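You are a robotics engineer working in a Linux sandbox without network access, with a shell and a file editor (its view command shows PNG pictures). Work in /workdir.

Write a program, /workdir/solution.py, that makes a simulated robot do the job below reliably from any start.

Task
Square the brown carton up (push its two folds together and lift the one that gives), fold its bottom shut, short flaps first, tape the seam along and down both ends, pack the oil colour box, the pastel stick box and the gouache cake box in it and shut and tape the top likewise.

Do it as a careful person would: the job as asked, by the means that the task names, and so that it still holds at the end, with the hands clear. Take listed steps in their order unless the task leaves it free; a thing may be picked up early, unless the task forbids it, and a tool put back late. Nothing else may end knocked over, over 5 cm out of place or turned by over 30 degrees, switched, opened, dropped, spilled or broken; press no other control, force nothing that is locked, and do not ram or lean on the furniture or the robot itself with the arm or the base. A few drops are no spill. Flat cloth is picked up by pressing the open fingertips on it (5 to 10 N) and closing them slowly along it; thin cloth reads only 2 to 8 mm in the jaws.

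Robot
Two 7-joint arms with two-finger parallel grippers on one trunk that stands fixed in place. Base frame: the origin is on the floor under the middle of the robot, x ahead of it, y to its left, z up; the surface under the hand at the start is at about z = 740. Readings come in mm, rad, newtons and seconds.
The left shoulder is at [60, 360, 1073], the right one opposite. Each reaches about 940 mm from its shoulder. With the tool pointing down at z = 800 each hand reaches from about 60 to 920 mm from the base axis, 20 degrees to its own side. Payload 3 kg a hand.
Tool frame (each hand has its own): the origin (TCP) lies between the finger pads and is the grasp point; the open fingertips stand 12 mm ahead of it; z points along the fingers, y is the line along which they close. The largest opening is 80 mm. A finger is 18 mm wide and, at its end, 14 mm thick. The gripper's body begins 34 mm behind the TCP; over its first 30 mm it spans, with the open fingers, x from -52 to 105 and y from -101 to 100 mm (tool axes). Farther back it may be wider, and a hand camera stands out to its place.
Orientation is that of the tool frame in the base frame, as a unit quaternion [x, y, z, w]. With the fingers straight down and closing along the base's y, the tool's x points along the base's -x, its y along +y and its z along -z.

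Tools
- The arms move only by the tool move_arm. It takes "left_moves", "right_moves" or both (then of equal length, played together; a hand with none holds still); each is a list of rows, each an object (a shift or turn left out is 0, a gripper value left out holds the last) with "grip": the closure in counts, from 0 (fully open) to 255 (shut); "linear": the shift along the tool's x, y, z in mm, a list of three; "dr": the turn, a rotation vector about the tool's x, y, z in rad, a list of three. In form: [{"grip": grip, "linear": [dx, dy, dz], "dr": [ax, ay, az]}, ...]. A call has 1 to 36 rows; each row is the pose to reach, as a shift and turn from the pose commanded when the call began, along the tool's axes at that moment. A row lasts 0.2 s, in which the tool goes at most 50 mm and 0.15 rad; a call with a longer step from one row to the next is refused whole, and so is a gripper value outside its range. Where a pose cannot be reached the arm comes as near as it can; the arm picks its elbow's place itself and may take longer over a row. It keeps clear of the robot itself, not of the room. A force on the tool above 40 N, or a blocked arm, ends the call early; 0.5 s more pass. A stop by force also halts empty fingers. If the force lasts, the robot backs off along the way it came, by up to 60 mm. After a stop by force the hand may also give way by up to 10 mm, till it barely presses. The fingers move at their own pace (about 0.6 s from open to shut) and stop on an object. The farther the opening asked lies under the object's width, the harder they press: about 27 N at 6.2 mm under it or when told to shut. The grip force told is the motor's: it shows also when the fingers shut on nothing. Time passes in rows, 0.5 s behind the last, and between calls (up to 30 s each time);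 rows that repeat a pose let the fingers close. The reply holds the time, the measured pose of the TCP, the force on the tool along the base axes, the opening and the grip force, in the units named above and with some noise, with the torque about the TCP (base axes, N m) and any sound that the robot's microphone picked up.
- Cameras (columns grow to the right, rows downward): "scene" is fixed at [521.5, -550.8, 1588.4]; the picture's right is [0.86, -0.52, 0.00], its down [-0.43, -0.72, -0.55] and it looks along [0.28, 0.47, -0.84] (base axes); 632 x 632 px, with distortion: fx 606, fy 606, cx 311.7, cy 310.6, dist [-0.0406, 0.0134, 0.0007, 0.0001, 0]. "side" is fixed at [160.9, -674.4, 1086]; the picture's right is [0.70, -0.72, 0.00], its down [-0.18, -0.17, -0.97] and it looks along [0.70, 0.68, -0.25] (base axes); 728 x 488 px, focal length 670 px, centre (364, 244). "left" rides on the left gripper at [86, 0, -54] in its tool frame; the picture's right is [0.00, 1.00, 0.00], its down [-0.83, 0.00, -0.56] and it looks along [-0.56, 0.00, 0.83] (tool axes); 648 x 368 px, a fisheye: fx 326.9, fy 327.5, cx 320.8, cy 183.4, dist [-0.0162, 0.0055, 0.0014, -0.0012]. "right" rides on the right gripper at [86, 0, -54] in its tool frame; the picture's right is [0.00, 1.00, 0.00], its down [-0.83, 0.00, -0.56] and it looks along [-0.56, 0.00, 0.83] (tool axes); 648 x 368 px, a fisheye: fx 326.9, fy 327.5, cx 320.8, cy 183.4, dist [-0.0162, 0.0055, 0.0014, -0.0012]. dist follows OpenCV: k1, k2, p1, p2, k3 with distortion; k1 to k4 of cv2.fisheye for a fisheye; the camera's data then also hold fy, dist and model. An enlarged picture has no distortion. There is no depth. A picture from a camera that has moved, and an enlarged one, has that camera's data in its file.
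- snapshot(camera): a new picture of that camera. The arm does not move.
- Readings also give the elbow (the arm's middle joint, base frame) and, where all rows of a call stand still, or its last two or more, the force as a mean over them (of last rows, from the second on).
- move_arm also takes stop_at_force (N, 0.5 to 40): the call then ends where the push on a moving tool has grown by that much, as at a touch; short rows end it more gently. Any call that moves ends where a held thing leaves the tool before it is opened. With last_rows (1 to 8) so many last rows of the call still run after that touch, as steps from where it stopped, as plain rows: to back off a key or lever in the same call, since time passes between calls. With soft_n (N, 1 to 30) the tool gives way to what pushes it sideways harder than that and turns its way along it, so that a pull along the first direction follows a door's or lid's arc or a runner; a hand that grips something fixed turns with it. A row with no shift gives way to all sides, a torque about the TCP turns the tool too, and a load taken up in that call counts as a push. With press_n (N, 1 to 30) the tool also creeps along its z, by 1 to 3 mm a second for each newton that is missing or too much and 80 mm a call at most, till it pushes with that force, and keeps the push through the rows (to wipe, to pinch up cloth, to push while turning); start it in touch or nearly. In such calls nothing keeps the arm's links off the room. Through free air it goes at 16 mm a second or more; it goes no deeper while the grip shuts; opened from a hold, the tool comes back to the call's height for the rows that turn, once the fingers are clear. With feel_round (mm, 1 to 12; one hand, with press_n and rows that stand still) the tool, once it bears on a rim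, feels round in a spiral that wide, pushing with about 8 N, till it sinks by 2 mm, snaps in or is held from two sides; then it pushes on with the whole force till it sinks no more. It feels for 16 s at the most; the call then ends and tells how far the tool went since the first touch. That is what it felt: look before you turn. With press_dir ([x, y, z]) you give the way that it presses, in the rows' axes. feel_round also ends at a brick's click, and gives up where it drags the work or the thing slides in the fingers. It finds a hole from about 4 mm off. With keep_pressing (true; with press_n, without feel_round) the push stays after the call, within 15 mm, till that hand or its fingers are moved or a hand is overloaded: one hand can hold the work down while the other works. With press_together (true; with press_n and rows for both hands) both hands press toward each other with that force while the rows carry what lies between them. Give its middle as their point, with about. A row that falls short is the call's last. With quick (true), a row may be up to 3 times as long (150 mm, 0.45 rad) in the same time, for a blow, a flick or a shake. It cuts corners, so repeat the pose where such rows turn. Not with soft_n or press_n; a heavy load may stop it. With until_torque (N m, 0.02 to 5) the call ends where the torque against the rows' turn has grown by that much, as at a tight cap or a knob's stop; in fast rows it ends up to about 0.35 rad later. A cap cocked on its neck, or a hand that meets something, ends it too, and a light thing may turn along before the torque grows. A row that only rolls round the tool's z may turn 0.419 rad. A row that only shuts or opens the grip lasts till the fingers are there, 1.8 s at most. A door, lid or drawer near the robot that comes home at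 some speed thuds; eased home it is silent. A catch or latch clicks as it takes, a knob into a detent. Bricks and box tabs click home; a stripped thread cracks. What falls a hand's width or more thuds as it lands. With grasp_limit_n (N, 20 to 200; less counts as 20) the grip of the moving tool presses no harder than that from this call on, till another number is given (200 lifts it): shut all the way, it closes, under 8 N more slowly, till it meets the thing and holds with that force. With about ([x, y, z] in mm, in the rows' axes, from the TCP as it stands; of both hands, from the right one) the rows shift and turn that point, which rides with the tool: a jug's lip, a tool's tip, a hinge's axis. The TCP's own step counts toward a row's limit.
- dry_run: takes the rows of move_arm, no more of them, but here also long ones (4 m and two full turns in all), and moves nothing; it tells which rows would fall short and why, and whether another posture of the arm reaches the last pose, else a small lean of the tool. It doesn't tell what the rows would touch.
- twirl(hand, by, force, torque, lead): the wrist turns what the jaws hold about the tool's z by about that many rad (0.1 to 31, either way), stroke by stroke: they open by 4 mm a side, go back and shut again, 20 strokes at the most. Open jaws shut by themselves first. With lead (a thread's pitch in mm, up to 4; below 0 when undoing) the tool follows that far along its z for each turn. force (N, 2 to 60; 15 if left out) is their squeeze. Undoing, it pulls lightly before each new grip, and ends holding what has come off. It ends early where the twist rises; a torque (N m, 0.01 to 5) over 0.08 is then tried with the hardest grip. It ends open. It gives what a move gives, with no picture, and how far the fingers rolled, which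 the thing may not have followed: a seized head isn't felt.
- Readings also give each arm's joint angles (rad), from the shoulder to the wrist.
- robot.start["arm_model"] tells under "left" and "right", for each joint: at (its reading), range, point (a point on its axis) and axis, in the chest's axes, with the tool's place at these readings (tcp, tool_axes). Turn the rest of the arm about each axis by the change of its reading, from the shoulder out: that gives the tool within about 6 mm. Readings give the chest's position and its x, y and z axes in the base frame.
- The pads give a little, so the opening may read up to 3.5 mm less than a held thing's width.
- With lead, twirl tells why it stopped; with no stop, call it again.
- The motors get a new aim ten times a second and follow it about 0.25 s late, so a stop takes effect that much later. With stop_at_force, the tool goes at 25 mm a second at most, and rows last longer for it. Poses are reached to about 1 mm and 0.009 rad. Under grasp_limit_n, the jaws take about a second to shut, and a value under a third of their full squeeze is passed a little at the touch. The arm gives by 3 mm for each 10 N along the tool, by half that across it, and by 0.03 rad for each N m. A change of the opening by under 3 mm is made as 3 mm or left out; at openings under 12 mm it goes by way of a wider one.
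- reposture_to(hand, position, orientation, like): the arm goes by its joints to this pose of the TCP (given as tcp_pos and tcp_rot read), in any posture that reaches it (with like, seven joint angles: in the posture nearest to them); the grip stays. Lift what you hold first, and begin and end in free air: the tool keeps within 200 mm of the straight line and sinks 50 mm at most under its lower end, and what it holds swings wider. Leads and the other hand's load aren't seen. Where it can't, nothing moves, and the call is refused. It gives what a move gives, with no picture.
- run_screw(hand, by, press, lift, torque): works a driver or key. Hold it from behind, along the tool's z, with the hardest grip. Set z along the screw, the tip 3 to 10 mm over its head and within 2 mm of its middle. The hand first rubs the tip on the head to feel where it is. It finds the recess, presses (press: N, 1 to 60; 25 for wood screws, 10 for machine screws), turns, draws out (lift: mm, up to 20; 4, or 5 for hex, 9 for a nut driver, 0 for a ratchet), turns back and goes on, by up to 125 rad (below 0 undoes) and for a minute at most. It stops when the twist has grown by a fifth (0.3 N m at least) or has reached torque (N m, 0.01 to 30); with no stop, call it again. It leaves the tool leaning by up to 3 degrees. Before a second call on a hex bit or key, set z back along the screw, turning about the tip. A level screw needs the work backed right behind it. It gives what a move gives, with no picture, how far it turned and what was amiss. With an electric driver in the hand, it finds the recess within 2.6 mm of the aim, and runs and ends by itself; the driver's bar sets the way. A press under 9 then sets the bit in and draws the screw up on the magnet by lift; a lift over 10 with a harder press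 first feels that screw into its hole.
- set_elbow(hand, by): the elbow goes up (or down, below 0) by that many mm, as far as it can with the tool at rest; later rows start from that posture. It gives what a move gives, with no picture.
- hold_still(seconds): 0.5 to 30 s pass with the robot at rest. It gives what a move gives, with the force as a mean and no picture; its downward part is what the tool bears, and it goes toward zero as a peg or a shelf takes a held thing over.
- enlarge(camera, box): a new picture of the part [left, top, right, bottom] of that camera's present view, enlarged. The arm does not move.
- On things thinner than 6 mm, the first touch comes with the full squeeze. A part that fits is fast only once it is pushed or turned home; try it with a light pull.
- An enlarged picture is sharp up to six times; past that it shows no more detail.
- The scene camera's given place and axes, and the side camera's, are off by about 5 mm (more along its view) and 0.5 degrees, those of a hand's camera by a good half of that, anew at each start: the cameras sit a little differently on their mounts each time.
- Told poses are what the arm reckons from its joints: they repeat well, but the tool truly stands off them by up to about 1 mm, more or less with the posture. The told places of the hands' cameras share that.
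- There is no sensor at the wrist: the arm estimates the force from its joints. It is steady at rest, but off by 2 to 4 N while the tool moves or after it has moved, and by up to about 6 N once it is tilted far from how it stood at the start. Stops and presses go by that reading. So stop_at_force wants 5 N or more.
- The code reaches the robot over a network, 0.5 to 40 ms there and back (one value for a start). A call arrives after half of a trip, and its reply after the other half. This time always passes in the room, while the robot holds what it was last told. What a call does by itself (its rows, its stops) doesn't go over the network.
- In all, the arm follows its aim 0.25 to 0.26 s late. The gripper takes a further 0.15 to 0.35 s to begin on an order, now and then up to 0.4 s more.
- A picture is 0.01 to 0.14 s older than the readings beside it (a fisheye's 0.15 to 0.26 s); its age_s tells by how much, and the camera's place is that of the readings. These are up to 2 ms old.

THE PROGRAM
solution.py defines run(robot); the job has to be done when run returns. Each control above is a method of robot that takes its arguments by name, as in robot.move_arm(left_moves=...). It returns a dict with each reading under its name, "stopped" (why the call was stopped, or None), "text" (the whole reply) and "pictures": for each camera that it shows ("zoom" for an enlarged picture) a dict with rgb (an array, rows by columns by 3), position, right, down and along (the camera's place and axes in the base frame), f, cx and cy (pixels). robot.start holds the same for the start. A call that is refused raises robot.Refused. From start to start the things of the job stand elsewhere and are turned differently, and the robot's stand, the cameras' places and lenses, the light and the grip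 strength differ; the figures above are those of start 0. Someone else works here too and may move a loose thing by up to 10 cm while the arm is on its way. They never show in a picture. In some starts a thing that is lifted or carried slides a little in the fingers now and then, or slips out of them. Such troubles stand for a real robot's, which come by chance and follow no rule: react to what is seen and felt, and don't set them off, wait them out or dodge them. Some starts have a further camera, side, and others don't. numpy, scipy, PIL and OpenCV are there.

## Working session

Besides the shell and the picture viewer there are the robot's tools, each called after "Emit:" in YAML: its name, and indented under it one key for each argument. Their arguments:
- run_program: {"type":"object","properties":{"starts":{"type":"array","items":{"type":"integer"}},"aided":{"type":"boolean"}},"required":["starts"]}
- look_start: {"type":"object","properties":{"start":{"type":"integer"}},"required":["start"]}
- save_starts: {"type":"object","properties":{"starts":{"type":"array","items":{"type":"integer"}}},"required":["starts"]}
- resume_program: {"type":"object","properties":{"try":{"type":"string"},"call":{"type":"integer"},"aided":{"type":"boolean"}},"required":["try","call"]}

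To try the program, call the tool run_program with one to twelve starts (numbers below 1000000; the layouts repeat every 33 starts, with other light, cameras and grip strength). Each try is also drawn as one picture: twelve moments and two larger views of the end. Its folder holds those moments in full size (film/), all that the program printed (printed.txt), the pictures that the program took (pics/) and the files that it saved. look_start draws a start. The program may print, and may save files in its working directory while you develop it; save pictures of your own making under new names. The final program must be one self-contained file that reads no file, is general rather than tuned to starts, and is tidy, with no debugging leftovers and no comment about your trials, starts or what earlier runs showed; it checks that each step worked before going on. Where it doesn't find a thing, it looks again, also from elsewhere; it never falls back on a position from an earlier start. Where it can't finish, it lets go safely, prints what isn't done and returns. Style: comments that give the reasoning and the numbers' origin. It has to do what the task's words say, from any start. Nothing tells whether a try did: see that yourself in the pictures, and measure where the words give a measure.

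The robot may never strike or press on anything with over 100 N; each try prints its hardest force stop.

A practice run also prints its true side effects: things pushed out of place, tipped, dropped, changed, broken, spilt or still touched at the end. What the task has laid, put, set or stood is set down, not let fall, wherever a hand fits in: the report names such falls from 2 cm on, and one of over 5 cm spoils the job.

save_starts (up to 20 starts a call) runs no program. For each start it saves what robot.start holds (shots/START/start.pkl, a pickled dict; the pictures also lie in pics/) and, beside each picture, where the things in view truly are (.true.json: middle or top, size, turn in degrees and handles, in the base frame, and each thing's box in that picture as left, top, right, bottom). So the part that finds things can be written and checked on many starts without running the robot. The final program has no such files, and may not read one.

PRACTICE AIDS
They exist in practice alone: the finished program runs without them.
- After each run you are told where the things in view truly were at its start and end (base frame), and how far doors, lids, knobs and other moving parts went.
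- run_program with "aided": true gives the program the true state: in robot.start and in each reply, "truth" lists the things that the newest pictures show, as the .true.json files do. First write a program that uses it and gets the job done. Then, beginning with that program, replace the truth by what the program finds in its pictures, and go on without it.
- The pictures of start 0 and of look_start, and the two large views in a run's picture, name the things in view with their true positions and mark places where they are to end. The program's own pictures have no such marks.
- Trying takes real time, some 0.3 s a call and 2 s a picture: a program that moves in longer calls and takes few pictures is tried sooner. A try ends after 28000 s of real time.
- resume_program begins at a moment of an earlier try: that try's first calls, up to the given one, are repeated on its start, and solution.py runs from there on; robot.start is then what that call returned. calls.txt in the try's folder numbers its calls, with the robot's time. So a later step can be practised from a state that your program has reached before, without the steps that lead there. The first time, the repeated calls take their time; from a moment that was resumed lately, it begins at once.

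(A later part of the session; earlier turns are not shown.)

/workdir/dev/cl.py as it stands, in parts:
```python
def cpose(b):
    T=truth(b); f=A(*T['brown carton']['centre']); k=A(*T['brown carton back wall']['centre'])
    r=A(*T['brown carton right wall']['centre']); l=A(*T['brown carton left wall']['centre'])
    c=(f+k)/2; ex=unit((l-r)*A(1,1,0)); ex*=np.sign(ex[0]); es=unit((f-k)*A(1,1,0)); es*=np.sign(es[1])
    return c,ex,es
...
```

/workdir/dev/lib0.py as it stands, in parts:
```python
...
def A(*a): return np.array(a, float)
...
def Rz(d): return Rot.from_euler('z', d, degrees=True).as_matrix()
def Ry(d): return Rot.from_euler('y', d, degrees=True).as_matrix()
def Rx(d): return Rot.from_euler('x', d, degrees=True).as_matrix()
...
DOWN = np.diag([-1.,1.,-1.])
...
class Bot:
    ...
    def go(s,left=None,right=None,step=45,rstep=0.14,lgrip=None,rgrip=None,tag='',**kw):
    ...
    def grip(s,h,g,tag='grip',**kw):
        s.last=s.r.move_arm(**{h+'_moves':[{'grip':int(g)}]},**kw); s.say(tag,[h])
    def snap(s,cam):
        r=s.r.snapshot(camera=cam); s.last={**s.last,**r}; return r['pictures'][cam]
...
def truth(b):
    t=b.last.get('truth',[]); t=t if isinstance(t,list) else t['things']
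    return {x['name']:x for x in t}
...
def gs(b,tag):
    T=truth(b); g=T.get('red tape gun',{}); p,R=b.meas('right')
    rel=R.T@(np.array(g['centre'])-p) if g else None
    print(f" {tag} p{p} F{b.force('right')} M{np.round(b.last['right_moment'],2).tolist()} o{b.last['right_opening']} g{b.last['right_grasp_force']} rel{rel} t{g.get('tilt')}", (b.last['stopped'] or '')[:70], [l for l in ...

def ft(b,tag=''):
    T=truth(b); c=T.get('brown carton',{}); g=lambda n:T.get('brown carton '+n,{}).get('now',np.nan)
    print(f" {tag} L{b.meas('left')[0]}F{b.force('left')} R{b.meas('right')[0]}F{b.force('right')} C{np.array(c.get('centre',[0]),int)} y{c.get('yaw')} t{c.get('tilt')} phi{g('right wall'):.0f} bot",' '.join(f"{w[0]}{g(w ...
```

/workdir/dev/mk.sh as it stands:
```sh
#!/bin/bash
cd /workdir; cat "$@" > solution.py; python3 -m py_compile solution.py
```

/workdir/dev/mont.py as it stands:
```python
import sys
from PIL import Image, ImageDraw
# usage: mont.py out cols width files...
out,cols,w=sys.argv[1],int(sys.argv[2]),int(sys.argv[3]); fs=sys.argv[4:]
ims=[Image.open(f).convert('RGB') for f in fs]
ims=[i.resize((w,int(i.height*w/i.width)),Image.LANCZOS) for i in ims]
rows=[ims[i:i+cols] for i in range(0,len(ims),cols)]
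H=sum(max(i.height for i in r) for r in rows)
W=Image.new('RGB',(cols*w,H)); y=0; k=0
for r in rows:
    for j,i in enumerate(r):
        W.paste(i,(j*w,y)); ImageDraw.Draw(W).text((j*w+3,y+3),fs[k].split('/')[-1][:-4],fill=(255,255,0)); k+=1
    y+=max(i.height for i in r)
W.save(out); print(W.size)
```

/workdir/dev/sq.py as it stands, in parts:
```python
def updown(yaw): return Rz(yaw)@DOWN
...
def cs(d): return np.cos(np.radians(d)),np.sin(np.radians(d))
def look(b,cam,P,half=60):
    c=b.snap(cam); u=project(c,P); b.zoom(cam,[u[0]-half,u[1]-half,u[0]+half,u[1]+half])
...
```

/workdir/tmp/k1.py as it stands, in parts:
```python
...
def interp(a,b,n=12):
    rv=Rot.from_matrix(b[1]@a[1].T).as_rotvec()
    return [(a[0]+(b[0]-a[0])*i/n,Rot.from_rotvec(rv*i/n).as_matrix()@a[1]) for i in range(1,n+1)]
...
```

```bash
cd /workdir; cat runs/025_start23/printed.txt | cut -c1-220; cat > dev/e1.py <<'EOF'
def run(robot):
    b=Bot(robot); b.snap('side'); b.snap('right'); zl=912
    c,ex,ey=cpose(b); c[2]=zl; yaw=np.degrees(np.arctan2(ex[1],ex[0])); Y=Rz(yaw); print(c,yaw)
    T=truth(b)
    for n in ('back','front','left','right'): print(n,Y.T@(A(*T[f'brown carton {n} bottom flap']['pivot'])-c),Y.T@(A(*T[f'brown carton {n} bottom flap']['centre'])-c))
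    def W(x,y,z): return c+Y@A(x,y,z)
    RR=Y@Rx(30)@updown(90)
    def B(th,i,x=40):
        co,s=cs(th); n=A(0,-co,s); u=A(0,s,co)
        return W(*(A(x,-75,0)+u*(75-i)+n*1.8))-RR[:,2]*12.5,RR
    b.go(right=[B(0,-60),B(0,-10)],tag=None); ft(b,'pre')
    for t,i in ((0,3),(8,3),(16,3),(24,3),(32,2),(40,2)):
        b.go(right=[B(t,i)],step=6,tag=None); ft(b,str(t))
    b.snap('side'); b.snap('right')
EOF
dev/mk.sh dev/lib0.py dev/kin.py dev/cam.py dev/sq.py dev/cl.py dev/e1.py
```

```text
[532.3 -35.  908. ] [ 1.  -0.2  0. ]
 pre L[525.5 -34.1 996.8]F[ 0.5 -1.4  2.5] R[ 560.6 -350.  1049.7]F[0.5 2.2 1.7] C[653   7 864] y180.0 t90 phi77 bot r0 l0 b-1 f0 top 0 0 0 0 
 15 L[543.3 -39.2 994.8]F[-1.7  0.   3.9] R[ 560.6 -350.  1049.8]F[0.4 2.1 1.7] C[659   5 864] y180.0 t90 phi75 bot r11 l0 b-1 f0 top 0 0 0 0 
 30 L[561.5 -42.8 990.8]F[-1.6 -0.2  6.9] R[ 560.5 -350.  1049.8]F[0.4 2.1 1.7] C[666   3 864] y180.0 t90 phi72 bot r21 l0 b-4 f0 top 0 0 0 0 
 60 L[589.6 -48.6 964.9]F[ 2.6 -1.7  5.7] R[ 560.5 -350.  1049.8]F[0.2 1.6 1.5] C[658 -15 865] y170.0 t90 phi86 bot r56 l0 b-2 f0 top 0 0 1 0 
 90 L[599.4 -50.9 925.7]F[0.8 0.3 4.6] R[ 560.6 -350.  1049.8]F[0.1 1.5 1.6] C[653 -16 864] y169.0 t90 phi87 bot r88 l0 b-2 f0 top 0 0 1 -0 
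 120 L[594.3 -50.3 901.8]F[ 6.  -1.7 26.1] R[ 560.3 -350.  1049.9]F[0.3 1.4 1.7] C[651 -16 865] y169.0 t90 phi87 bot r113 l0 b-2 f1 top 0 0 1 0 
 up L[ 576.6  -45.5 1048.3]F[0.3 0.6 1.2] R[ 560.6 -350.  1049.8]F[-0.9  0.9  1.7] C[652 -16 864] y169.0 t90 phi87 bot r57 l0 b-2 f1 top 0 0 1 0 
[751.9 -80.  908. ] [-1.   0.2 -0. ]
 pre L[ 717.6  -72.6 1034.7]F[0.1 0.9 1.5] R[ 560.7 -350.  1049.8]F[-1.6  1.   1.9] C[652 -16 864] y169.0 t90 phi87 bot r57 l0 b-2 f1 top 0 0 1 0  left hand out of reach, approached as far as the arm can: row 3 (row 3: j
 15 L[ 720.1  -72.1 1028.3]F[-0.6  1.8  0.1] R[ 560.7 -350.  1049.8]F[-1.8  1.   1.9] C[652 -16 864] y169.0 t90 phi87 bot r57 l0 b-2 f1 top 0 0 1 0  left hand out of reach, approached as far as the arm can: row 2 (row 2:
 30 L[721.1 -72.9 984.6]F[0.4 0.1 0.6] R[ 560.9 -350.1 1049.7]F[-1.9  1.3  1.1] C[652 -16 864] y169.0 t90 phi87 bot r57 l0 b-2 f1 top 0 0 1 0 
 60 L[693.2 -66.9 960. ]F[ 0.5 -0.2  0.6] R[ 560.7 -350.  1049.8]F[-2.   1.6  0.9] C[652 -16 864] y169.0 t90 phi87 bot r57 l0 b-2 f1 top 0 0 1 0 
 90 L[683.9 -65.1 929.5]F[0.7 1.5 9.6] R[ 560.6 -350.1 1049.8]F[-1.6  2.3  0.4] C[681 -25 885] y169.0 t91 phi87 bot r72 l49 b-2 f-1 top 0 0 2 -1 
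 120 L[689.9 -67.9 931.3]F[-0.2 -0.3  8.4] R[ 560.7 -350.1 1049.7]F[-1.3  2.6  0.5] C[680 -28 884] y171.0 t91 phi87 bot r71 l43 b-2 f-0 top 0 0 2 -1 stopped in row 5 (left hand): the force on the tool passed its limit a 
 up L[ 705.3  -68.7 1040.6]F[ 0.6 -0.8  0.7] R[ 560.4 -350.2 1049.8]F[-2.   1.7  1. ] C[655 -24 864] y172.0 t90 phi86 bot r57 l23 b-1 f-1 top 0 0 1 1  stops so far: 1, the hardest at 46 N
```

Emit:
resume_program:
  try: "026_start23"
  call: 86
  aided: true

```text
start 23: the program ran to its end; ended at 129 s after 11 calls; force stops 0; side effects: cp carton left bottom is still touched; cp carton back bottom is still touched; cp carton right bottom is still touched; picture: runs/028_start23/film.png
truly, at the start (base frame, mm): brown carton middle [675.0, -85.0, 742.0], turned -90.0 degrees; oil colour box middle [626.0, 223.0, 755.0], turned 42.0 degrees; brown carton inside top [633.0, -85.0, 818.0], turned -90.0 degrees; pastel stick box middle [867.0, 157.0, 753.0], turned 64.0 degrees; gouache cake box middle [730.0, 188.0, 751.0], turned -84.0 degrees; brown carton back bottom flap middle [589.0, -235.0, 751.0], turned to 0.0 degrees (shut 90.0, open 0.0); brown carton front bottom flap middle [589.0, -85.0, 742.0], turned to 0.0 degrees (shut 90.0, open 0.0); brown carton back wall middle [675.0, -235.0, 751.0], turned to 178.0 degrees (shut 90.0, open 0.0); brown carton right bottom flap middle [593.0, -270.0, 744.0], turned to -0.0 degrees (shut 90.0, open 0.0); brown carton left bottom flap middle [593.0, -50.0, 748.0], turned to 0.0 degrees (shut 90.0, open 0.0); brown carton right wall middle [675.0, -270.0, 744.0], turned to 2.0 degrees (shut 90.0, open 0.0); brown carton left wall middle [675.0, -50.0, 748.0], turned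 to 2.0 degrees (shut 90.0, open 0.0); brown carton back top flap middle [761.0, -235.0, 751.0], turned to 0.0 degrees (shut 90.0, open 0.0); brown carton front top flap middle [761.0, -85.0, 742.0], turned to 0.0 degrees (shut 90.0, open 0.0); brown carton right top flap middle [757.0, -270.0, 744.0], turned to -0.0 degrees (shut 90.0, open 0.0); brown carton left top flap middle [757.0, -50.0, 748.0], turned to 0.0 degrees (shut 90.0, open 0.0)
truly, at the end (base frame, mm): brown carton middle [647.0, 28.0, 864.0], turned 171.0 degrees; oil colour box middle [800.0, 385.0, 755.0], turned 0.0 degrees; pastel stick box middle [867.0, 157.0, 753.0], turned 64.0 degrees; gouache cake box middle [817.0, 289.0, 751.0], turned 0.0 degrees; brown carton front bottom flap middle [648.0, 29.0, 950.0], turned to -1.4 degrees (shut 90.0, open 0.0); brown carton back bottom flap middle [619.0, -105.0, 946.0], turned to 28.0 degrees (shut 90.0, open 0.0); brown carton left bottom flap middle [705.0, -58.0, 909.0], turned to 88.7 degrees (shut 90.0, open 0.0); brown carton right bottom flap middle [559.0, -36.0, 909.0], turned to 88.5 degrees (shut 90.0, open 0.0); brown carton back wall middle [616.0, -122.0, 864.0], turned to 92.4 degrees (shut 90.0, open 0.0); brown carton left wall middle [742.0, -65.0, 864.0], turned to 87.6 degrees (shut 90.0, open 0.0); brown carton right wall middle [521.0, -29.0, 864.0], turned to 87.6 degrees (shut 90.0, open 0.0); brown carton front top flap middle [647.0, 27.0, 778.0], turned to 1.9 degrees (shut 90.0, open 0.0); brown carton back top flap middle [616.0, -122.0, 778.0], turned to -0.2 degrees (shut 90.0, open 0.0); brown carton left top flap middle [742.0, -65.0, 782.0], turned to 0.1 degrees (shut 90.0, open 0.0); brown carton right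 top flap middle [522.0, -28.0, 782.0], turned to 0.1 degrees (shut 90.0, open 0.0); red tape gun middle [704.0, -466.0, 769.0], turned 10.0 degrees
truly, parts that move: brown carton back bottom flap turns from 90 (shut) to 0 (open) degrees: 0 at the start, -1.3 to 28 on the way, 28 at the end; brown carton front bottom flap turns from 90 (shut) to 0 (open) degrees: 0 at the start, -1.4 to 0 on the way, -1.4 at the end; brown carton back wall turns from 90 (shut) to 0 (open) degrees: 178 at the start, 92.4 to 178 on the way, 92.4 at the end; brown carton right bottom flap turns from 90 (shut) to 0 (open) degrees: -0 at the start, -0 to 88.8 on the way, 88.5 at the end; brown carton left bottom flap turns from 90 (shut) to 0 (open) degrees: 0 at the start, 0 to 89 on the way, 88.7 at the end; brown carton right wall turns from 90 (shut) to 0 (open) degrees: 2 at the start, 2 to 87.6 on the way, 87.6 at the end; brown carton left wall turns from 90 (shut) to 0 (open) degrees: 2 at the start, 2 to 87.6 on the way, 87.6 at the end; brown carton back top flap turns from 90 (shut) to 0 (open) degrees: 0 at the start, -0.5 to 0.9 on the way, -0.2 at the end
[631. -48. 912.] -9.546766921403842
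back [ -3.3 -76.6   0. ] [ -3.2 -77.6  38. ]
front [ 3.3 76.6  0. ] [ 3.2 77.6 38. ]
left [111.6  -0.5  -4. ] [73.8  1.3 -3. ]
right [-111.6    0.5   -4. ] [-73.8  -1.3  -3. ]
 pre L[638.5 -17.1 924.3]F[-0.1 -0.2  4.4] R[ 656.8 -135.8 1008. ]F[-0.8  0.3  2. ] C[647  27 864] y170.0 t90 phi87 bot r89 l89 b-1 f-1 top 0 0 1 1 
 0 L[638.4 -17.2 924.5]F[ 1.7 -0.9  3.7] R[ 656.7 -136.2  999.6]F[-3.5  0.4 13.5] C[647  27 864] y170.0 t90 phi87 bot r88 l89 b-1 f-1 top 0 0 1 1 
 8 L[638.5 -16.9 924.4]F[ 1.7 -0.1  3.6] R[ 658.7 -127.1  999.3]F[-2.3 -0.7 11.1] C[647  27 864] y171.0 t90 phi88 bot r88 l89 b6 f-1 top 0 0 1 1 
 16 L[638.3 -16.9 924.4]F[1.2 0.7 3.7] R[ 660.2 -117.7  997.8]F[-0.9 -1.7 12.8] C[647  27 864] y171.0 t90 phi88 bot r89 l89 b13 f-1 top 0 0 0 1 
 24 L[637.9 -17.  924.4]F[ 1.4 -0.2  3. ] R[ 662.2 -108.2  995.6]F[-1.9 -2.  14.3] C[647  29 864] y171.0 t90 phi88 bot r88 l89 b20 f-1 top 0 0 -0 2 
 32 L[637.9 -17.3 924.3]F[ 0.7 -1.8  3.1] R[663.8 -98.7 991.7]F[ 0.   1.1 16.4] C[647  28 864] y171.0 t90 phi88 bot r88 l89 b28 f-1 top 0 0 -0 2 
 40 L[637.9 -17.3 924.3]F[ 0.6 -1.8  3.1] R[663.8 -98.3 991.5]F[ 0.   1.2 16.4] C[647  28 864] y171.0 t90 phi88 bot r88 l89 b28 f-1 top 0 0 -0 2  right hand out of reach, approached as far as the arm can: row 1 (row 1: the arm would meet the other arm; short by 5.0 mm and 0.0 rad)
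```

```bash
cd /workdir
cat > dev/e1.py <<'EOF'
def run(robot):
    b=Bot(robot); b.snap('side'); b.snap('right'); zl=912
    c,ex,ey=cpose(b); c[2]=zl; yaw=np.degrees(np.arctan2(ex[1],ex[0])); Y=Rz(yaw); print(c,yaw)
    def W(x,y,z): return c+Y@A(x,y,z)
    RR=Y@Rx(42)@updown(90)
    def B(th,i,x=70):
        co,s=cs(th); n=A(0,-co,s); u=A(0,s,co)
        return W(*(A(x,-76.6,0)+u*(76-i)+n*1.8))-RR[:,2]*12.5+RR[:,0]*np.interp(th,[40,90],[-2,7]),RR
    b.go(right=[B(0,-60),B(0,-10)],tag=None); ft(b,'pre')
    b.go(right=[B(t,i) for t,i in ((0,3),(8,3),(16,3),(24,3))],step=6,tag=None); ft(b,'24')
    b.go(right=[B(t,i) for t,i in ((32,2),(40,2))],step=6,tag=None); ft(b,'40')
    b.go(left=[(W(0,36,60),None),(W(-20,40,110),None),(W(-60,120,150),Y@updown(-45))],tag=None); ft(b,'left up')
    b.go(right=[B(t,i) for t,i in ((50,1),(60,0))],step=8,tag=None); ft(b,'60')
    b.go(right=[B(t,i) for t,i in ((70,0),(80,0),(88,0))],step=8,tag=None); ft(b,'88'); b.snap('side')
    c,ex,ey=cpose(b); c[2]=zl; yaw=np.degrees(np.arctan2(ex[1],ex[0])); Y=Rz(yaw); print(c,yaw)
    RL=Y@Ry(-30)@DOWN
    def L(th,i):
        co,s=cs(th); n=A(0,co,s); u=A(0,-s,co)
        return W(*(A(-92,76.6,0)+u*(76-i)+n*1.8))-RL[:,2]*12.5-RL[:,0]*9,RL
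    b.go(left=[L(0,-50),L(0,-10)],lgrip=255,tag=None); ft(b,'left round')
    b.go(left=[L(t,i) for t,i in ((0,3),(8,3),(16,3),(24,3))],step=6,tag=None); ft(b,'24')
    b.go(left=[L(t,i) for t,i in ((32,2),(40,2),(50,1),(60,0))],step=8,tag=None); ft(b,'60')
    b.go(left=[L(t,i) for t,i in ((70,0),(80,0),(90,0))],step=8,tag=None); ft(b,'90')
    p,R=b.cmd['left']
    b.go(left=[(p-A(0,0,4),R)],tag=None); ft(b,'press')
    p,R=b.cmd['right']
    b.go(right=[(p-R[:,2]*120,R)],tag=None); ft(b,'right off')
    b.snap('side'); b.snap('scene'); b.snap('left')
EOF
dev/mk.sh dev/lib0.py dev/kin.py dev/cam.py dev/sq.py dev/cl.py dev/e1.py
```

```text
(no output)
```

Emit:
resume_program:
  try: "026_start23"
  call: 86
  aided: true

```text
start 23: the program ran to its end; ended at 142 s after 18 calls; force stops 0; side effects: cp carton back bottom is still touched; cp carton front bottom is still touched; picture: runs/029_start23/film.png
truly, at the start (base frame, mm): brown carton middle [675.0, -85.0, 742.0], turned -90.0 degrees; oil colour box middle [626.0, 223.0, 755.0], turned 42.0 degrees; brown carton inside top [633.0, -85.0, 818.0], turned -90.0 degrees; pastel stick box middle [867.0, 157.0, 753.0], turned 64.0 degrees; gouache cake box middle [730.0, 188.0, 751.0], turned -84.0 degrees; brown carton back bottom flap middle [589.0, -235.0, 751.0], turned to 0.0 degrees (shut 90.0, open 0.0); brown carton front bottom flap middle [589.0, -85.0, 742.0], turned to 0.0 degrees (shut 90.0, open 0.0); brown carton back wall middle [675.0, -235.0, 751.0], turned to 178.0 degrees (shut 90.0, open 0.0); brown carton right bottom flap middle [593.0, -270.0, 744.0], turned to -0.0 degrees (shut 90.0, open 0.0); brown carton left bottom flap middle [593.0, -50.0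, 748.0], turned to 0.0 degrees (shut 90.0, open 0.0); brown carton right wall middle [675.0, -270.0, 744.0], turned to 2.0 degrees (shut 90.0, open 0.0); brown carton left wall middle [675.0, -50.0, 748.0], turned to 2.0 degrees (shut 90.0, open 0.0); brown carton back top flap middle [761.0, -235.0, 751.0], turned to 0.0 degrees (shut 90.0, open 0.0); brown carton front top flap middle [761.0, -85.0, 742.0], turned to 0.0 degrees (shut 90.0, open 0.0); brown carton right top flap middle [757.0, -270.0, 744.0], turned to -0.0 degrees (shut 90.0, open 0.0); brown carton left top flap middle [757.0, -50.0, 748.0], turned to 0.0 degrees (shut 90.0, open 0.0)
truly, at the end (base frame, mm): brown carton middle [648.0, 20.0, 864.0], turned 170.0 degrees; oil colour box middle [800.0, 385.0, 755.0], turned 0.0 degrees; brown carton inside top [634.0, -56.0, 906.0], turned 170.0 degrees; pastel stick box middle [867.0, 157.0, 753.0], turned 64.0 degrees; gouache cake box middle [817.0, 289.0, 751.0], turned 0.0 degrees; brown carton right bottom flap middle [559.0, -43.0, 909.0], turned to 89.2 degrees (shut 90.0, open 0.0); brown carton right wall middle [521.0, -35.0, 864.0], turned to 87.8 degrees (shut 90.0, open 0.0); brown carton front bottom flap middle [641.0, -16.0, 925.0], turned to 70.5 degrees (shut 90.0, open 0.0); brown carton back bottom flap middle [621.0, -95.0, 925.0], turned to 70.4 degrees (shut 90.0, open 0.0); brown carton left bottom flap middle [704.0, -67.0, 909.0], turned to 89.2 degrees (shut 90.0, open 0.0); brown carton back wall middle [615.0, -130.0, 864.0], turned to 92.2 degrees (shut 90.0, open 0.0); brown carton right top flap middle [521.0, -35.0, 782.0], turned to 0.1 degrees (shut 90.0, open 0.0); brown carton left wall middle [741.0,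 -76.0, 864.0], turned to 87.8 degrees (shut 90.0, open 0.0); brown carton front top flap middle [648.0, 19.0, 778.0], turned to 0.9 degrees (shut 90.0, open 0.0); brown carton back top flap middle [615.0, -130.0, 778.0], turned to 0.7 degrees (shut 90.0, open 0.0); brown carton left top flap middle [741.0, -76.0, 782.0], turned to 0.1 degrees (shut 90.0, open 0.0)
truly, parts that move: brown carton back bottom flap turns from 90 (shut) to 0 (open) degrees: 0 at the start, -1.3 to 90.3 on the way, 70.4 at the end; brown carton front bottom flap turns from 90 (shut) to 0 (open) degrees: 0 at the start, -1.4 to 70.7 on the way, 70.5 at the end; brown carton back wall turns from 90 (shut) to 0 (open) degrees: 178 at the start, 92.2 to 178 on the way, 92.2 at the end; brown carton right bottom flap turns from 90 (shut) to 0 (open) degrees: -0 at the start, -0 to 90 on the way, 89.2 at the end; brown carton left bottom flap turns from 90 (shut) to 0 (open) degrees: 0 at the start, 0 to 90 on the way, 89.2 at the end; brown carton right wall turns from 90 (shut) to 0 (open) degrees: 2 at the start, 2 to 87.8 on the way, 87.8 at the end; brown carton left wall turns from 90 (shut) to 0 (open) degrees: 2 at the start, 2 to 87.8 on the way, 87.8 at the end; brown carton back top flap turns from 90 (shut) to 0 (open) degrees: 0 at the start, -0.2 to 3.3 on the way, 0.7 at the end
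[631. -48. 912.] -9.546766921403842
 pre L[638.5 -17.1 924.3]F[-0.1 -0.1  3.9] R[ 686.7 -143.8 1009.1]F[ 1.3 -0.2  3. ] C[647  27 864] y170.0 t90 phi87 bot r89 l89 b-1 f-1 top 0 0 1 1 
 24 L[637.7 -17.5 924.5]F[1.3 0.9 3. ] R[ 691.7 -115.6  994.5]F[-1.7 -1.5 11.8] C[647  28 864] y171.0 t90 phi87 bot r89 l89 b20 f-1 top 0 0 -0 2 
 40 L[637.7 -17.7 924.4]F[0.4 0.1 3.3] R[694.8 -97.7 984.1]F[ 0.8 -1.4  9.9] C[647  28 864] y171.0 t90 phi87 bot r89 l89 b36 f-1 top 0 0 -0 2 
 left up L[ 590.3   79.9 1060.3]F[ 1.1 -1.8  0.1] R[694.8 -98.  983.5]F[ 1.8 -1.5  7.8] C[647  28 864] y171.0 t90 phi87 bot r88 l82 b36 f-1 top 0 0 -0 2 
 60 L[ 590.5   80.1 1060.6]F[ 1.  -1.3 -0.2] R[697.5 -81.5 962.3]F[ 0.9 -1.7  8.4] C[647  28 864] y171.0 t90 phi87 bot r89 l86 b59 f-1 top 0 0 0 1 
 88 L[ 590.4   80.1 1060.6]F[ 1.  -1.6 -0.1] R[698.8 -73.  927.8]F[ 0.3  0.3 13.3] C[647  26 864] y171.0 t90 phi87 bot r90 l90 b90 f-1 top 0 0 2 0 
[631.  -49.5 912. ] -9.546766921403842
 left round L[ 553.3   42.1 1012.3]F[ 1.  -0.3  1.5] R[698.8 -73.4 927.8]F[-0.5  0.2 13.6] C[647  25 864] y170.0 t90 phi87 bot r90 l90 b90 f-1 top 0 0 2 0 
 24 L[549.5  14.  996.2]F[-2.   5.  10.5] R[699.8 -76.8 927.6]F[ 0.7 -3.8 12.5] C[645  20 864] y172.0 t90 phi87 bot r90 l90 b90 f15 top 0 0 3 -1 
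 60 L[543.9 -24.7 969. ]F[3.8 0.3 8. ] R[700.  -74.5 927.8]F[ 2.7 -0.2 13.1] C[645  22 864] y172.0 t90 phi87 bot r90 l90 b90 f55 top 0 0 2 0 
 90 L[542.6 -31.5 957.1]F[2.5 2.3 5.1] R[699.9 -73.6 929.1]F[0.2 0.2 5.1] C[646  24 864] y172.0 t90 phi87 bot r90 l90 b89 f68 top 0 0 1 1 stopped in row 3 (left hand): the held thing left the tool; the comman
 press L[542.2 -32.4 954.1]F[1.7 0.7 6.1] R[699.9 -73.4 929.1]F[0.  0.4 5.4] C[646  24 864] y172.0 t90 phi87 bot r90 l90 b89 f71 top 0 0 1 1 
 right off L[542.3 -32.3 954.4]F[0.4 1.9 7.1] R[ 685.8 -152.4 1016.1]F[2.  1.1 3.1] C[648  20 864] y170.0 t90 phi88 bot r89 l89 b70 f70 top 0 0 1 1
```

```bash
cd /workdir; grep -l "gun" runs/*/solution.py | head -20; for r in $(grep -l "red tape gun'\]" runs/*/solution.py | tail -2); do echo "== $r"; sed -n '/^def run/,$p' $r; done; cat runs/029_start23/calls.txt | tail -20
```

```text
runs/006_start13/solution.py
runs/007_start13/solution.py
runs/008_start13/solution.py
runs/009_start13/solution.py
runs/010_start23/solution.py
runs/011_start23/solution.py
runs/012_start23/solution.py
runs/013_start23/solution.py
runs/014_start23/solution.py
runs/015_start23/solution.py
runs/016_start23/solution.py
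runs/017_start23/solution.py
runs/018_start23/solution.py
runs/019_start23/solution.py
runs/020_start23/solution.py
runs/021_start23/solution.py
runs/022_start23/solution.py
runs/023_start23/solution.py
runs/024_start23/solution.py
runs/025_start23/solution.py
85 118.0 s move_arm
86 119.5 s move_arm
87 119.5 s snapshot
88 119.6 s snapshot
89 121.7 s move_arm
90 124.0 s move_arm
91 125.3 s move_arm
92 127.8 s move_arm
93 129.1 s move_arm
94 130.8 s move_arm
95 130.8 s snapshot
96 133.3 s move_arm
97 136.2 s move_arm
98 138.8 s move_arm
99 140.1 s move_arm
100 140.8 s move_arm
101 141.9 s move_arm
102 141.9 s snapshot
103 141.9 s snapshot
104 141.9 s snapshot
```

```bash
cd /workdir; for r in 006_start13 008_start13 009_start13; do echo "== $r"; sed -n '/^def run/,$p' runs/$r/solution.py; done; ls runs/008_start13/pics runs/009_start13/pics; ls tmp pics
```

```text
== 006_start13
def run(robot):
    b=Bot(robot)
    tr(b)
    X=675; yl=-75; yr=-445; yc=-295
    RL=Rx(-30)@Rz(90)@DOWN   # camera on the outer side? 
    RL=Rx(-30)@Rz(-90)@DOWN
    RR=Rz(90)@DOWN
    print(RL,RR)
    b.go(left=[(A(X,yl+30,850),RL)],right=[(A(X,yr-25,850),RR)],lgrip=150,rgrip=150)
    b.go(left=[(A(X,yl+30,770),RL)],right=[(A(X,yr-25,770),RR)])
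    b.go(left=[(A(X,yl+30,745),RL)],stop_at_force=6,step=3,tag='L table')
    b.go(right=[(A(X,yr-25,745),RR)],stop_at_force=6,step=3,tag='R table')
    zl=b.meas('left')[0][2]+2; zr=b.meas('right')[0][2]+2.5
    b.go(left=[(A(X,yl+30,zl),RL),(A(X,yl+12,zl),RL)],right=[(A(X,yr-25,zr),RR)],step=10)
    b.snap('scene'); tr(b)
    b.go(right=[(A(X,yr+10,zr),RR)],stop_at_force=10,step=2,tag='push')
    tr(b)
    p=b.cmd['right'][0].copy()
    def arc(a): return p+A(0,150*(np.cos(np.radians(2))-np.cos(np.radians(a)))+1,150*(np.sin(np.radians(a))-np.sin(np.radians(2))))
    for a0,a1 in [(2,10),(10,30),(30,60),(60,90)]:
        b.go(right=[(arc(a),RR) for a in np.arange(a0+2,a1+1,2)],tag=f'arc{a1}')
        b.snap('scene'); tr(b)
    b.snap('side')
    b.go(right=[(arc(90)+A(0,-100,0),RR)],step=8)
    b.snap('scene'); tr(b)
    b.r.hold_still(seconds=5)
    b.snap('scene'); tr(b)
== 008_start13
def run(robot):
    b=Bot(robot)
    b.go(left=[(A(500,0,900),DOWN),campose((520,-75,790),(155,0,-45),(0,1,0))],right=[(A(600,-480,950),DOWN)])
    b.zoom('left',[290,160,354,208])
    b.go(left=[(A(600,0,900),DOWN)])
    b.snap('side')
    for tl,trr,which in [(0,0,'right'),(0,0,'left'),(10,10,'right'),(10,-10,'right')]:
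        c=truth(b)['brown carton']['centre']
        X=c[0]; yl=c[1]+110; yr=c[1]-260
        RL=Rx(-tl)@Rz(-90)@DOWN; RR=Rx(trr)@Rz(90)@DOWN
        print('variant',tl,trr,which)
        zl=753.5+tl*0.13; zr=753.5+abs(trr)*0.13
        b.go(left=[(A(X,yl+18,800),RL)],right=[(A(X,yr-18,800),RR)],lgrip=150,rgrip=150,tag=None)
        b.go(left=[(A(X,yl+18,zl),RL)],right=[(A(X,yr-18,zr),RR)],step=15,tag=None)
        for d in (4,-4,-11):
            b.go(left=[(A(X,yl+d,zl),RL)],right=[(A(X,yr-d,zr),RR)],step=3,tag=None); fs(b,f'd{d}')
            if truth(b)['brown carton right wall']['now']>4: break
        for k in range(3):
            b.go(**{which:[(b.cmd[which][0]+A(0,0,7),None)]},step=3,tag=None); fs(b,'lift')
        if tl==0 and which=='right': b.zoom('right',[224,168,424,368]); b.snap('side')
        if truth(b)['brown carton right wall']['now']>4: break
        b.go(**{which:[(b.cmd[which][0]-A(0,0,21),None)]},step=5,tag=None)
        b.go(left=[(A(X,yl+18,zl),RL),(A(X,yl+18,800),RL)],right=[(A(X,yr-18,zr),RR),(A(X,yr-18,800),RR)],step=10,tag=None)
    b.snap('side')
== 009_start13
def run(robot):
    b=Bot(robot)
    X=677
    b.cmd['left']=(A(X,-97,774.5),Rz(-90)@DOWN); b.cmd['right']=(A(X,-445,753.5),Rz(90)@DOWN)
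    b.snap('side')
    RL=b.cmd['left'][1]
    def pose(a,i):
        a=np.radians(a)
        return (A(X,-306+220*np.cos(a)+9-i,753.5+220*np.sin(a)),RL),(A(X,-465+i,753.5),None)
    for a,i in [(8,15),(12,10),(16,7),(20,5),(30,4),(40,3)]:
        l,r=pose(a,i); b.go(left=[l],right=[r],step=5,tag=None); fs(b,f'a{a}')
    b.snap('side')
    # stationary hand away
    b.go(right=[(A(X,-490,760),None),(A(X,-500,900),None)],step=10,tag=None); fs(b,'right away')
    b.snap('side')
    for a in (50,60,70,80,90):
        l,r=pose(a,3); b.go(left=[l],step=8,tag=None); fs(b,f'a{a}')
    b.snap('side'); b.snap('scene')
runs/008_start13/pics:
000_left.json
000_left.png
000_right.json
000_right.png
000_scene.json
000_scene.png
000_side.json
000_side.png
002_zoom.json
002_zoom.png
005_side.json
005_side.png
016_zoom.json
016_zoom.png
017_side.json
017_side.png
030_side.json
030_side.png

runs/009_start13/pics:
031_side.json
031_side.png
039_side.json
039_side.png
042_side.json
042_side.png
048_side.json
048_side.png
049_scene.json
049_scene.png
pics:

tmp:
a.png
k1.py
m0.png
m1.png
m2.png
t.py
```

```bash
cd /workdir; for r in 010 011 012 013 014; do echo "== $r"; sed -n '/^def run/,$p' runs/${r}_*/solution.py | grep -n -i "gun\|gs(" | head -3; done; sed -n '/^def run/,$p' runs/011_*/solution.py; ls runs/011_*/pics
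```

```text
== 010
== 011
== 012
6:    b.go(right=[(p,R)],left=[(A(650,-60,759),Rx(-30)@Rz(-90)@DOWN)],step=15,tag=None); b.snap('right'); gs(b,'at')
7:    b.grip('right',255); gs(b,'shut')
8:    b.go(right=[(p+A(0,0,100),R)],step=15,tag=None); gs(b,'lift'); b.snap('right')
== 013
10:        b.go(right=[at(780,z,45)],step=4,tag=None); gs(b,f'z{z}')
13:        b.go(right=[at(x,754,45)],step=6,tag=None); gs(b,f'x{x}')
15:    b.go(right=[at(650,800,45)],step=6,tag=None); gs(b,'up'); b.zoom('left',[174,64,474,304])
== 014
def run(robot):
    b=Bot(robot)
    b.snap('side')
    X=675; yb=-197
    def pose(a,c,i,bl=0,br=0):
        a=np.radians(a); c=np.radians(c)
        RL=Rx(-bl)@Rz(-90)@DOWN; RR=Rx(br)@Rz(90)@DOWN
        Lf=A(X,yb+220*np.cos(a),743.5+220*np.sin(a)); Rf=A(X,yb-150*np.cos(c),743.5+150*np.sin(c))
        u=unit(Lf-Rf)
        return dict(left=[(Lf+RL@A(9.5,0,-10)-u*i,RL)],right=[(Rf+RR@A(9.5,0,-5)+u*i,RR)])
    def sym(th):
        t=np.radians(th); d=np.sqrt(220**2+150**2+2*220*150*np.cos(t))
        a=np.degrees(np.arcsin(150*np.sin(t)/d)); return a,th-a
    yb=-195
    P=pose(*sym(43),1); b.cmd={h:P[h][0] for h in P}
    yb=-196
    for a,c in [(10,33),(2,41),(0,38),(0,34),(0,30),(0,26),(0,22),(0,18)]:
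        b.go(**pose(a,c,0),step=3,tag=None); fs(b,f'{a} {c}')
    b.go(left=[(b.cmd['left'][0]+A(0,20,0),None),(b.cmd['left'][0]+A(0,20,150),None)],right=[(b.cmd['right'][0]+A(0,-20,0),None),(b.cmd['right'][0]+A(0,-20,150),None)],tag=None); fs(b)
    b.wait(10); fs(b)
    # flap law: push the back bottom flap down (it overhangs)
    b.snap('side')
026_side.json
026_side.png
041_side.json
041_side.png
```

```bash
cd /workdir; sed -n '/^def run/,$p' runs/012_*/solution.py; sed -n '/^def run/,$p' runs/013_*/solution.py; cat runs/013_*/printed.txt | cut -c1-200; ls runs/012_*/pics runs/013_*/pics | grep png; python3 dev/mont.py tmp/a.png 3 500 $(ls runs/012_*/pics/*.png runs/013_*/pics/*.png | grep -v /000 | head -9)
```

```text
def run(robot):
    b=Bot(robot)
    g0=A(704,-466,769); G=Rz(10); gp=A(-55,-17,0)
    p=g0+G@gp; R=G@DOWN
    b.go(right=[(p+A(0,0,80),R)],left=[(A(650,-40,850),Rx(-30)@Rz(-90)@DOWN)],lgrip=150,tag=None)
    b.go(right=[(p,R)],left=[(A(650,-60,759),Rx(-30)@Rz(-90)@DOWN)],step=15,tag=None); b.snap('right'); gs(b,'at')
    b.grip('right',255); gs(b,'shut')
    b.go(right=[(p+A(0,0,100),R)],step=15,tag=None); gs(b,'lift'); b.snap('right')
    ro=A(140.5,-51,0)-gp
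    def at(x,z,th,y=-235):
        G=Ry(th)@Rx(90); return A(x,y,z)-G@ro, G@DOWN
    b.go(right=[at(800,900,20,-330),at(770,800,70)],step=25,rstep=0.1,tag=None); gs(b,'over'); b.snap('right')
    for z in (768,764,762):
        b.go(right=[at(770,z,70)],step=8,tag=None); gs(b,f'z{z}')
    b.snap('side')
    for x in (760,740,700,660):
        b.go(right=[at(x,762,70)],step=6,tag=None); gs(b,f'x{x}')
    b.snap('left'); b.snap('side'); b.snap('right')
    b.go(right=[at(640,790,70)],step=6,tag=None); gs(b,'up'); b.snap('left')
    for th in (90,110,125):
        b.go(right=[at(640,790,th)],step=15,rstep=0.06,tag=None); gs(b,f'th{th}'); 
    b.snap('left')
    b.go(right=[at(620,830,125)],step=6,tag=None); gs(b,'up'); b.snap('left'); b.snap('side')
def run(robot):
    b=Bot(robot); b.snap('right')
    ro=A(140.5,-51,0)-A(-54,-17.5,0)
    def at(x,z,th,y=-235):
        G=Ry(th)@Rx(90); return A(x,y,z)-G@ro, G@DOWN
    b.go(left=[(A(650,-60,850),None),campose((620,20,900),(60,-255,-130),(1,0,0))],right=[at(780,800,45)],tag=None)
    b.snap('left')
    b.go(right=[at(780,770,45)],step=8,tag=None)
    for z in (762,758,754):
        b.go(right=[at(780,z,45)],step=4,tag=None); gs(b,f'z{z}')
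    b.wait(1.5)
    for x in (770,740,700,660):
        b.go(right=[at(x,754,45)],step=6,tag=None); gs(b,f'x{x}')
    b.zoom('left',[174,64,474,304])
    b.go(right=[at(650,800,45)],step=6,tag=None); gs(b,'up'); b.zoom('left',[174,64,474,304])
 z762 p[ 665.7 -235.3  923.7] F[ 1.1 -1.3  1.6] M[-0.18, 0.16, 0.53] o22.0 g42.9 rel[-53.8  18.6   1.5] t90  
 z758 p[ 665.9 -235.1  921.6] F[ 1.7 -0.8  6.7] M[-0.18, -0.33, 0.7] o22.0 g42.9 rel[-54.6  18.2   1.3] t90  
 z754 p[ 666.3 -234.9  919.2] F[ 1.4 -1.   9.5] M[-0.18, -0.71, 0.71] o22.0 g42.9 rel[-53.6  18.3   1. ] t90  
 x770 p[ 656.1 -235.   918.7] F[ 3.9 -0.1  8.3] M[0.05, -0.94, 0.82] o22.0 g42.8 rel[-53.5  18.6   1.3] t90  
 x740 p[ 627.3 -234.7  919. ] F[3.8 0.2 8.4] M[-0.07, -1.05, 0.71] o22.0 g43.1 rel[-53.6  18.2   1. ] t90  
 x700 p[ 586.5 -234.6  919.1] F[4.6 0.3 8.5] M[0.01, -0.84, 0.84] o22.0 g43.0 rel[-54.3  18.6   0.9] t90  
 x660 p[ 546.4 -234.4  918.6] F[ 5.1 -0.1  8.5] M[-0.15, -0.8, 0.84] o22.0 g42.9 rel[-54.   19.    0.9] t90  
 up p[ 535.6 -234.6  961.7] F[ 2.8  0.2 -1.8] M[-0.13, 0.32, 0.79] o22.0 g42.4 rel[-53.6  17.9   1. ] t90  
000_left.png
000_right.png
000_scene.png
000_side.png
004_right.png
007_right.png
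010_right.png
014_side.png
020_left.png
021_side.png
022_right.png
024_left.png
029_left.png
032_left.png
033_side.png
011_right.png
013_left.png
025_zoom.png
027_zoom.png
(1500, 901)
```

View /workdir/tmp/a.png

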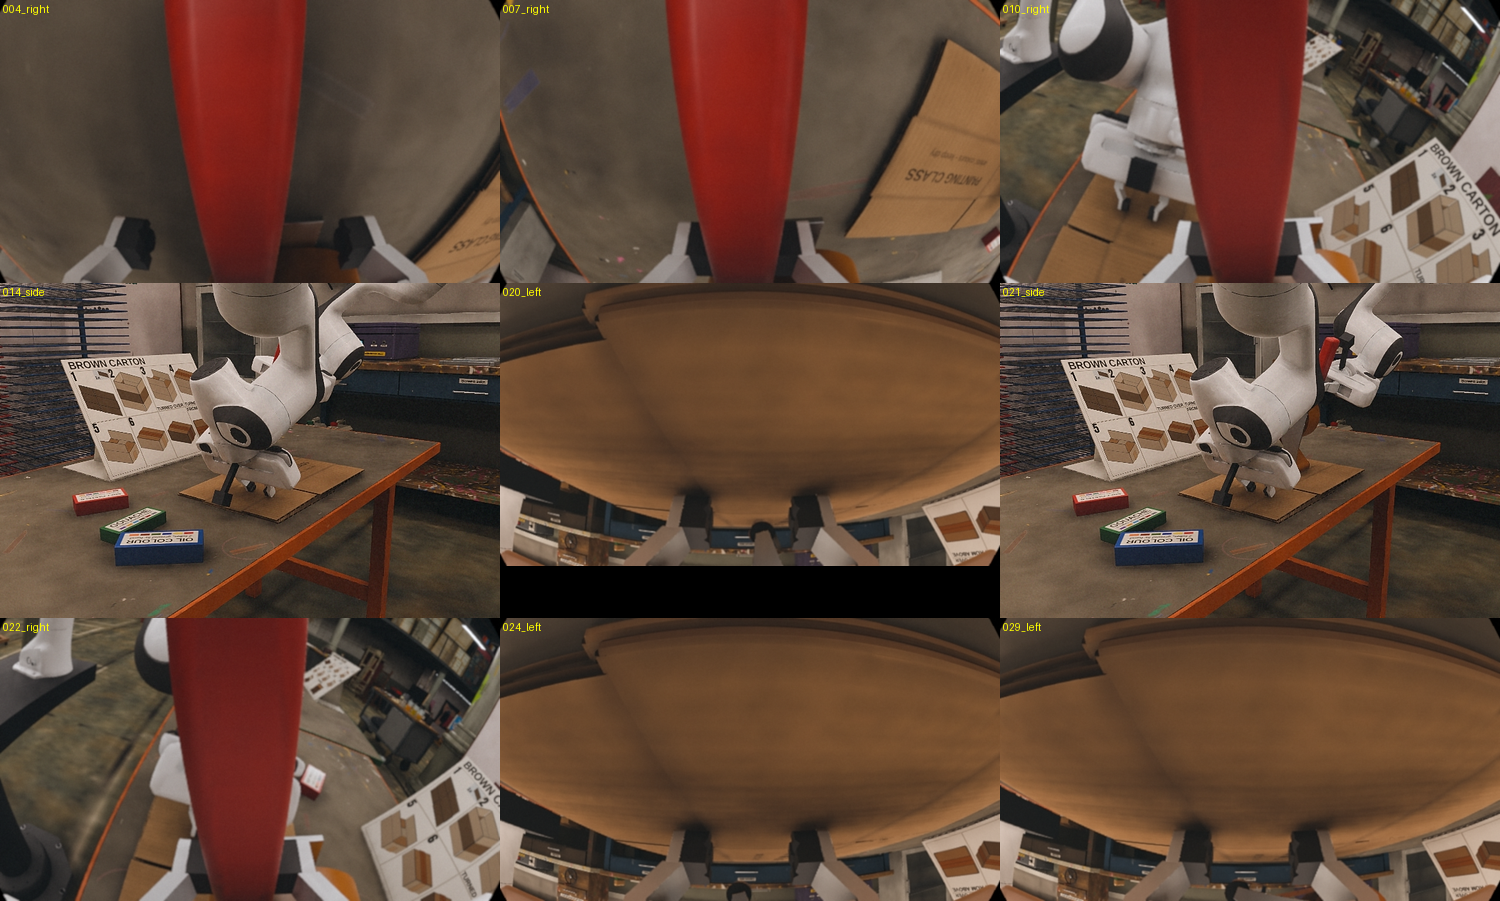

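```bash
cd /workdir; cat > dev/gn.py <<'EOF'
RO=A(140.5,-51,0)-A(-54,-17.5,0)
def getgun(b,g0=A(704,-466,769),yaw=10):
    G=Rz(yaw); p=g0+G@A(-55,-17,0); R=G@DOWN
    b.go(right=[(A(660,-330,1020),Rz(45)@DOWN),(p+A(0,0,150),R),(p+A(0,0,60),R)],rgrip=0,tag=None)
    b.go(right=[(p,R)],step=15,tag=None)
    b.grip('right',255,grasp_limit_n=200)
    b.go(right=[(p+A(0,0,100),R)],step=25,tag=None); gs(b,'lift')
def gt(b,tag):
    ft(b,tag); T=truth(b)
    for n,t in T.items():
        if 'carton' not in n and 'box' not in n and 'gun' not in n or 'tape' in n and 'gun' not in n: print('     ',t)
EOF
cat > dev/e1.py <<'EOF'
def run(robot):
    b=Bot(robot); b.snap('side'); b.snap('right'); zl=912
    c,ex,ey=cpose(b); c[2]=zl; yaw=np.degrees(np.arctan2(ex[1],ex[0])); Y=Rz(yaw); print(c,yaw)
    def W(x,y,z): return c+Y@A(x,y,z)
    p,R=b.cmd['right']; b.go(right=[(p-A(0,0,5),R)],tag=None)
    RL=Y@Ry(-30)@DOWN
    def L(th,i):
        co,s=cs(th); n=A(0,co,s); u=A(0,-s,co)
        return W(*(A(-92,76.6,0)+u*(76-i)+n*1.8))-RL[:,2]*12.5-RL[:,0]*9,RL
    b.go(left=[L(0,-50),L(0,-10)],lgrip=248,tag=None); ft(b,'left round'); print(b.last['left_opening'])
    b.go(left=[L(t,i) for t,i in ((0,4),(8,4),(16,4),(24,4))],step=6,tag=None); ft(b,'24')
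    b.go(left=[L(t,i) for t,i in ((32,3),(40,2),(50,1),(60,0))],step=8,tag=None); ft(b,'60')
    b.go(left=[L(t,i) for t,i in ((70,0),(80,0),(90,0))],step=8,tag=None); ft(b,'90')
    p,R=b.cmd['left']
    b.go(left=[(p-A(0,0,6),R)],tag=None); ft(b,'press')
    p,R=b.cmd['right']
    b.go(right=[(p-R[:,2]*120,R)],tag=None); ft(b,'right off')
    look(b,'side',W(0,0,0),90); look(b,'scene',W(0,0,0),90)
    getgun(b)
    c,ex,ey=cpose(b); c[2]=zl; yaw=np.degrees(np.arctan2(ex[1],ex[0])); Y=Rz(yaw); print(c,yaw)
    def at(x,z,th,y=0):
        G=Y@Ry(th)@Rx(90); return W(x,y,z)-G@RO, G@DOWN
    b.go(right=[at(160,60,30,-250),at(150,40,85,-100),at(145,20,85)],step=35,rstep=0.12,tag=None); gt(b,'over')
    b.go(right=[at(140,-55,85)],step=25,tag=None); gt(b,'low')
    b.snap('side'); b.snap('scene')
EOF
dev/mk.sh dev/lib0.py dev/kin.py dev/cam.py dev/sq.py dev/cl.py dev/gn.py dev/e1.py
```

```text
(no output)
```

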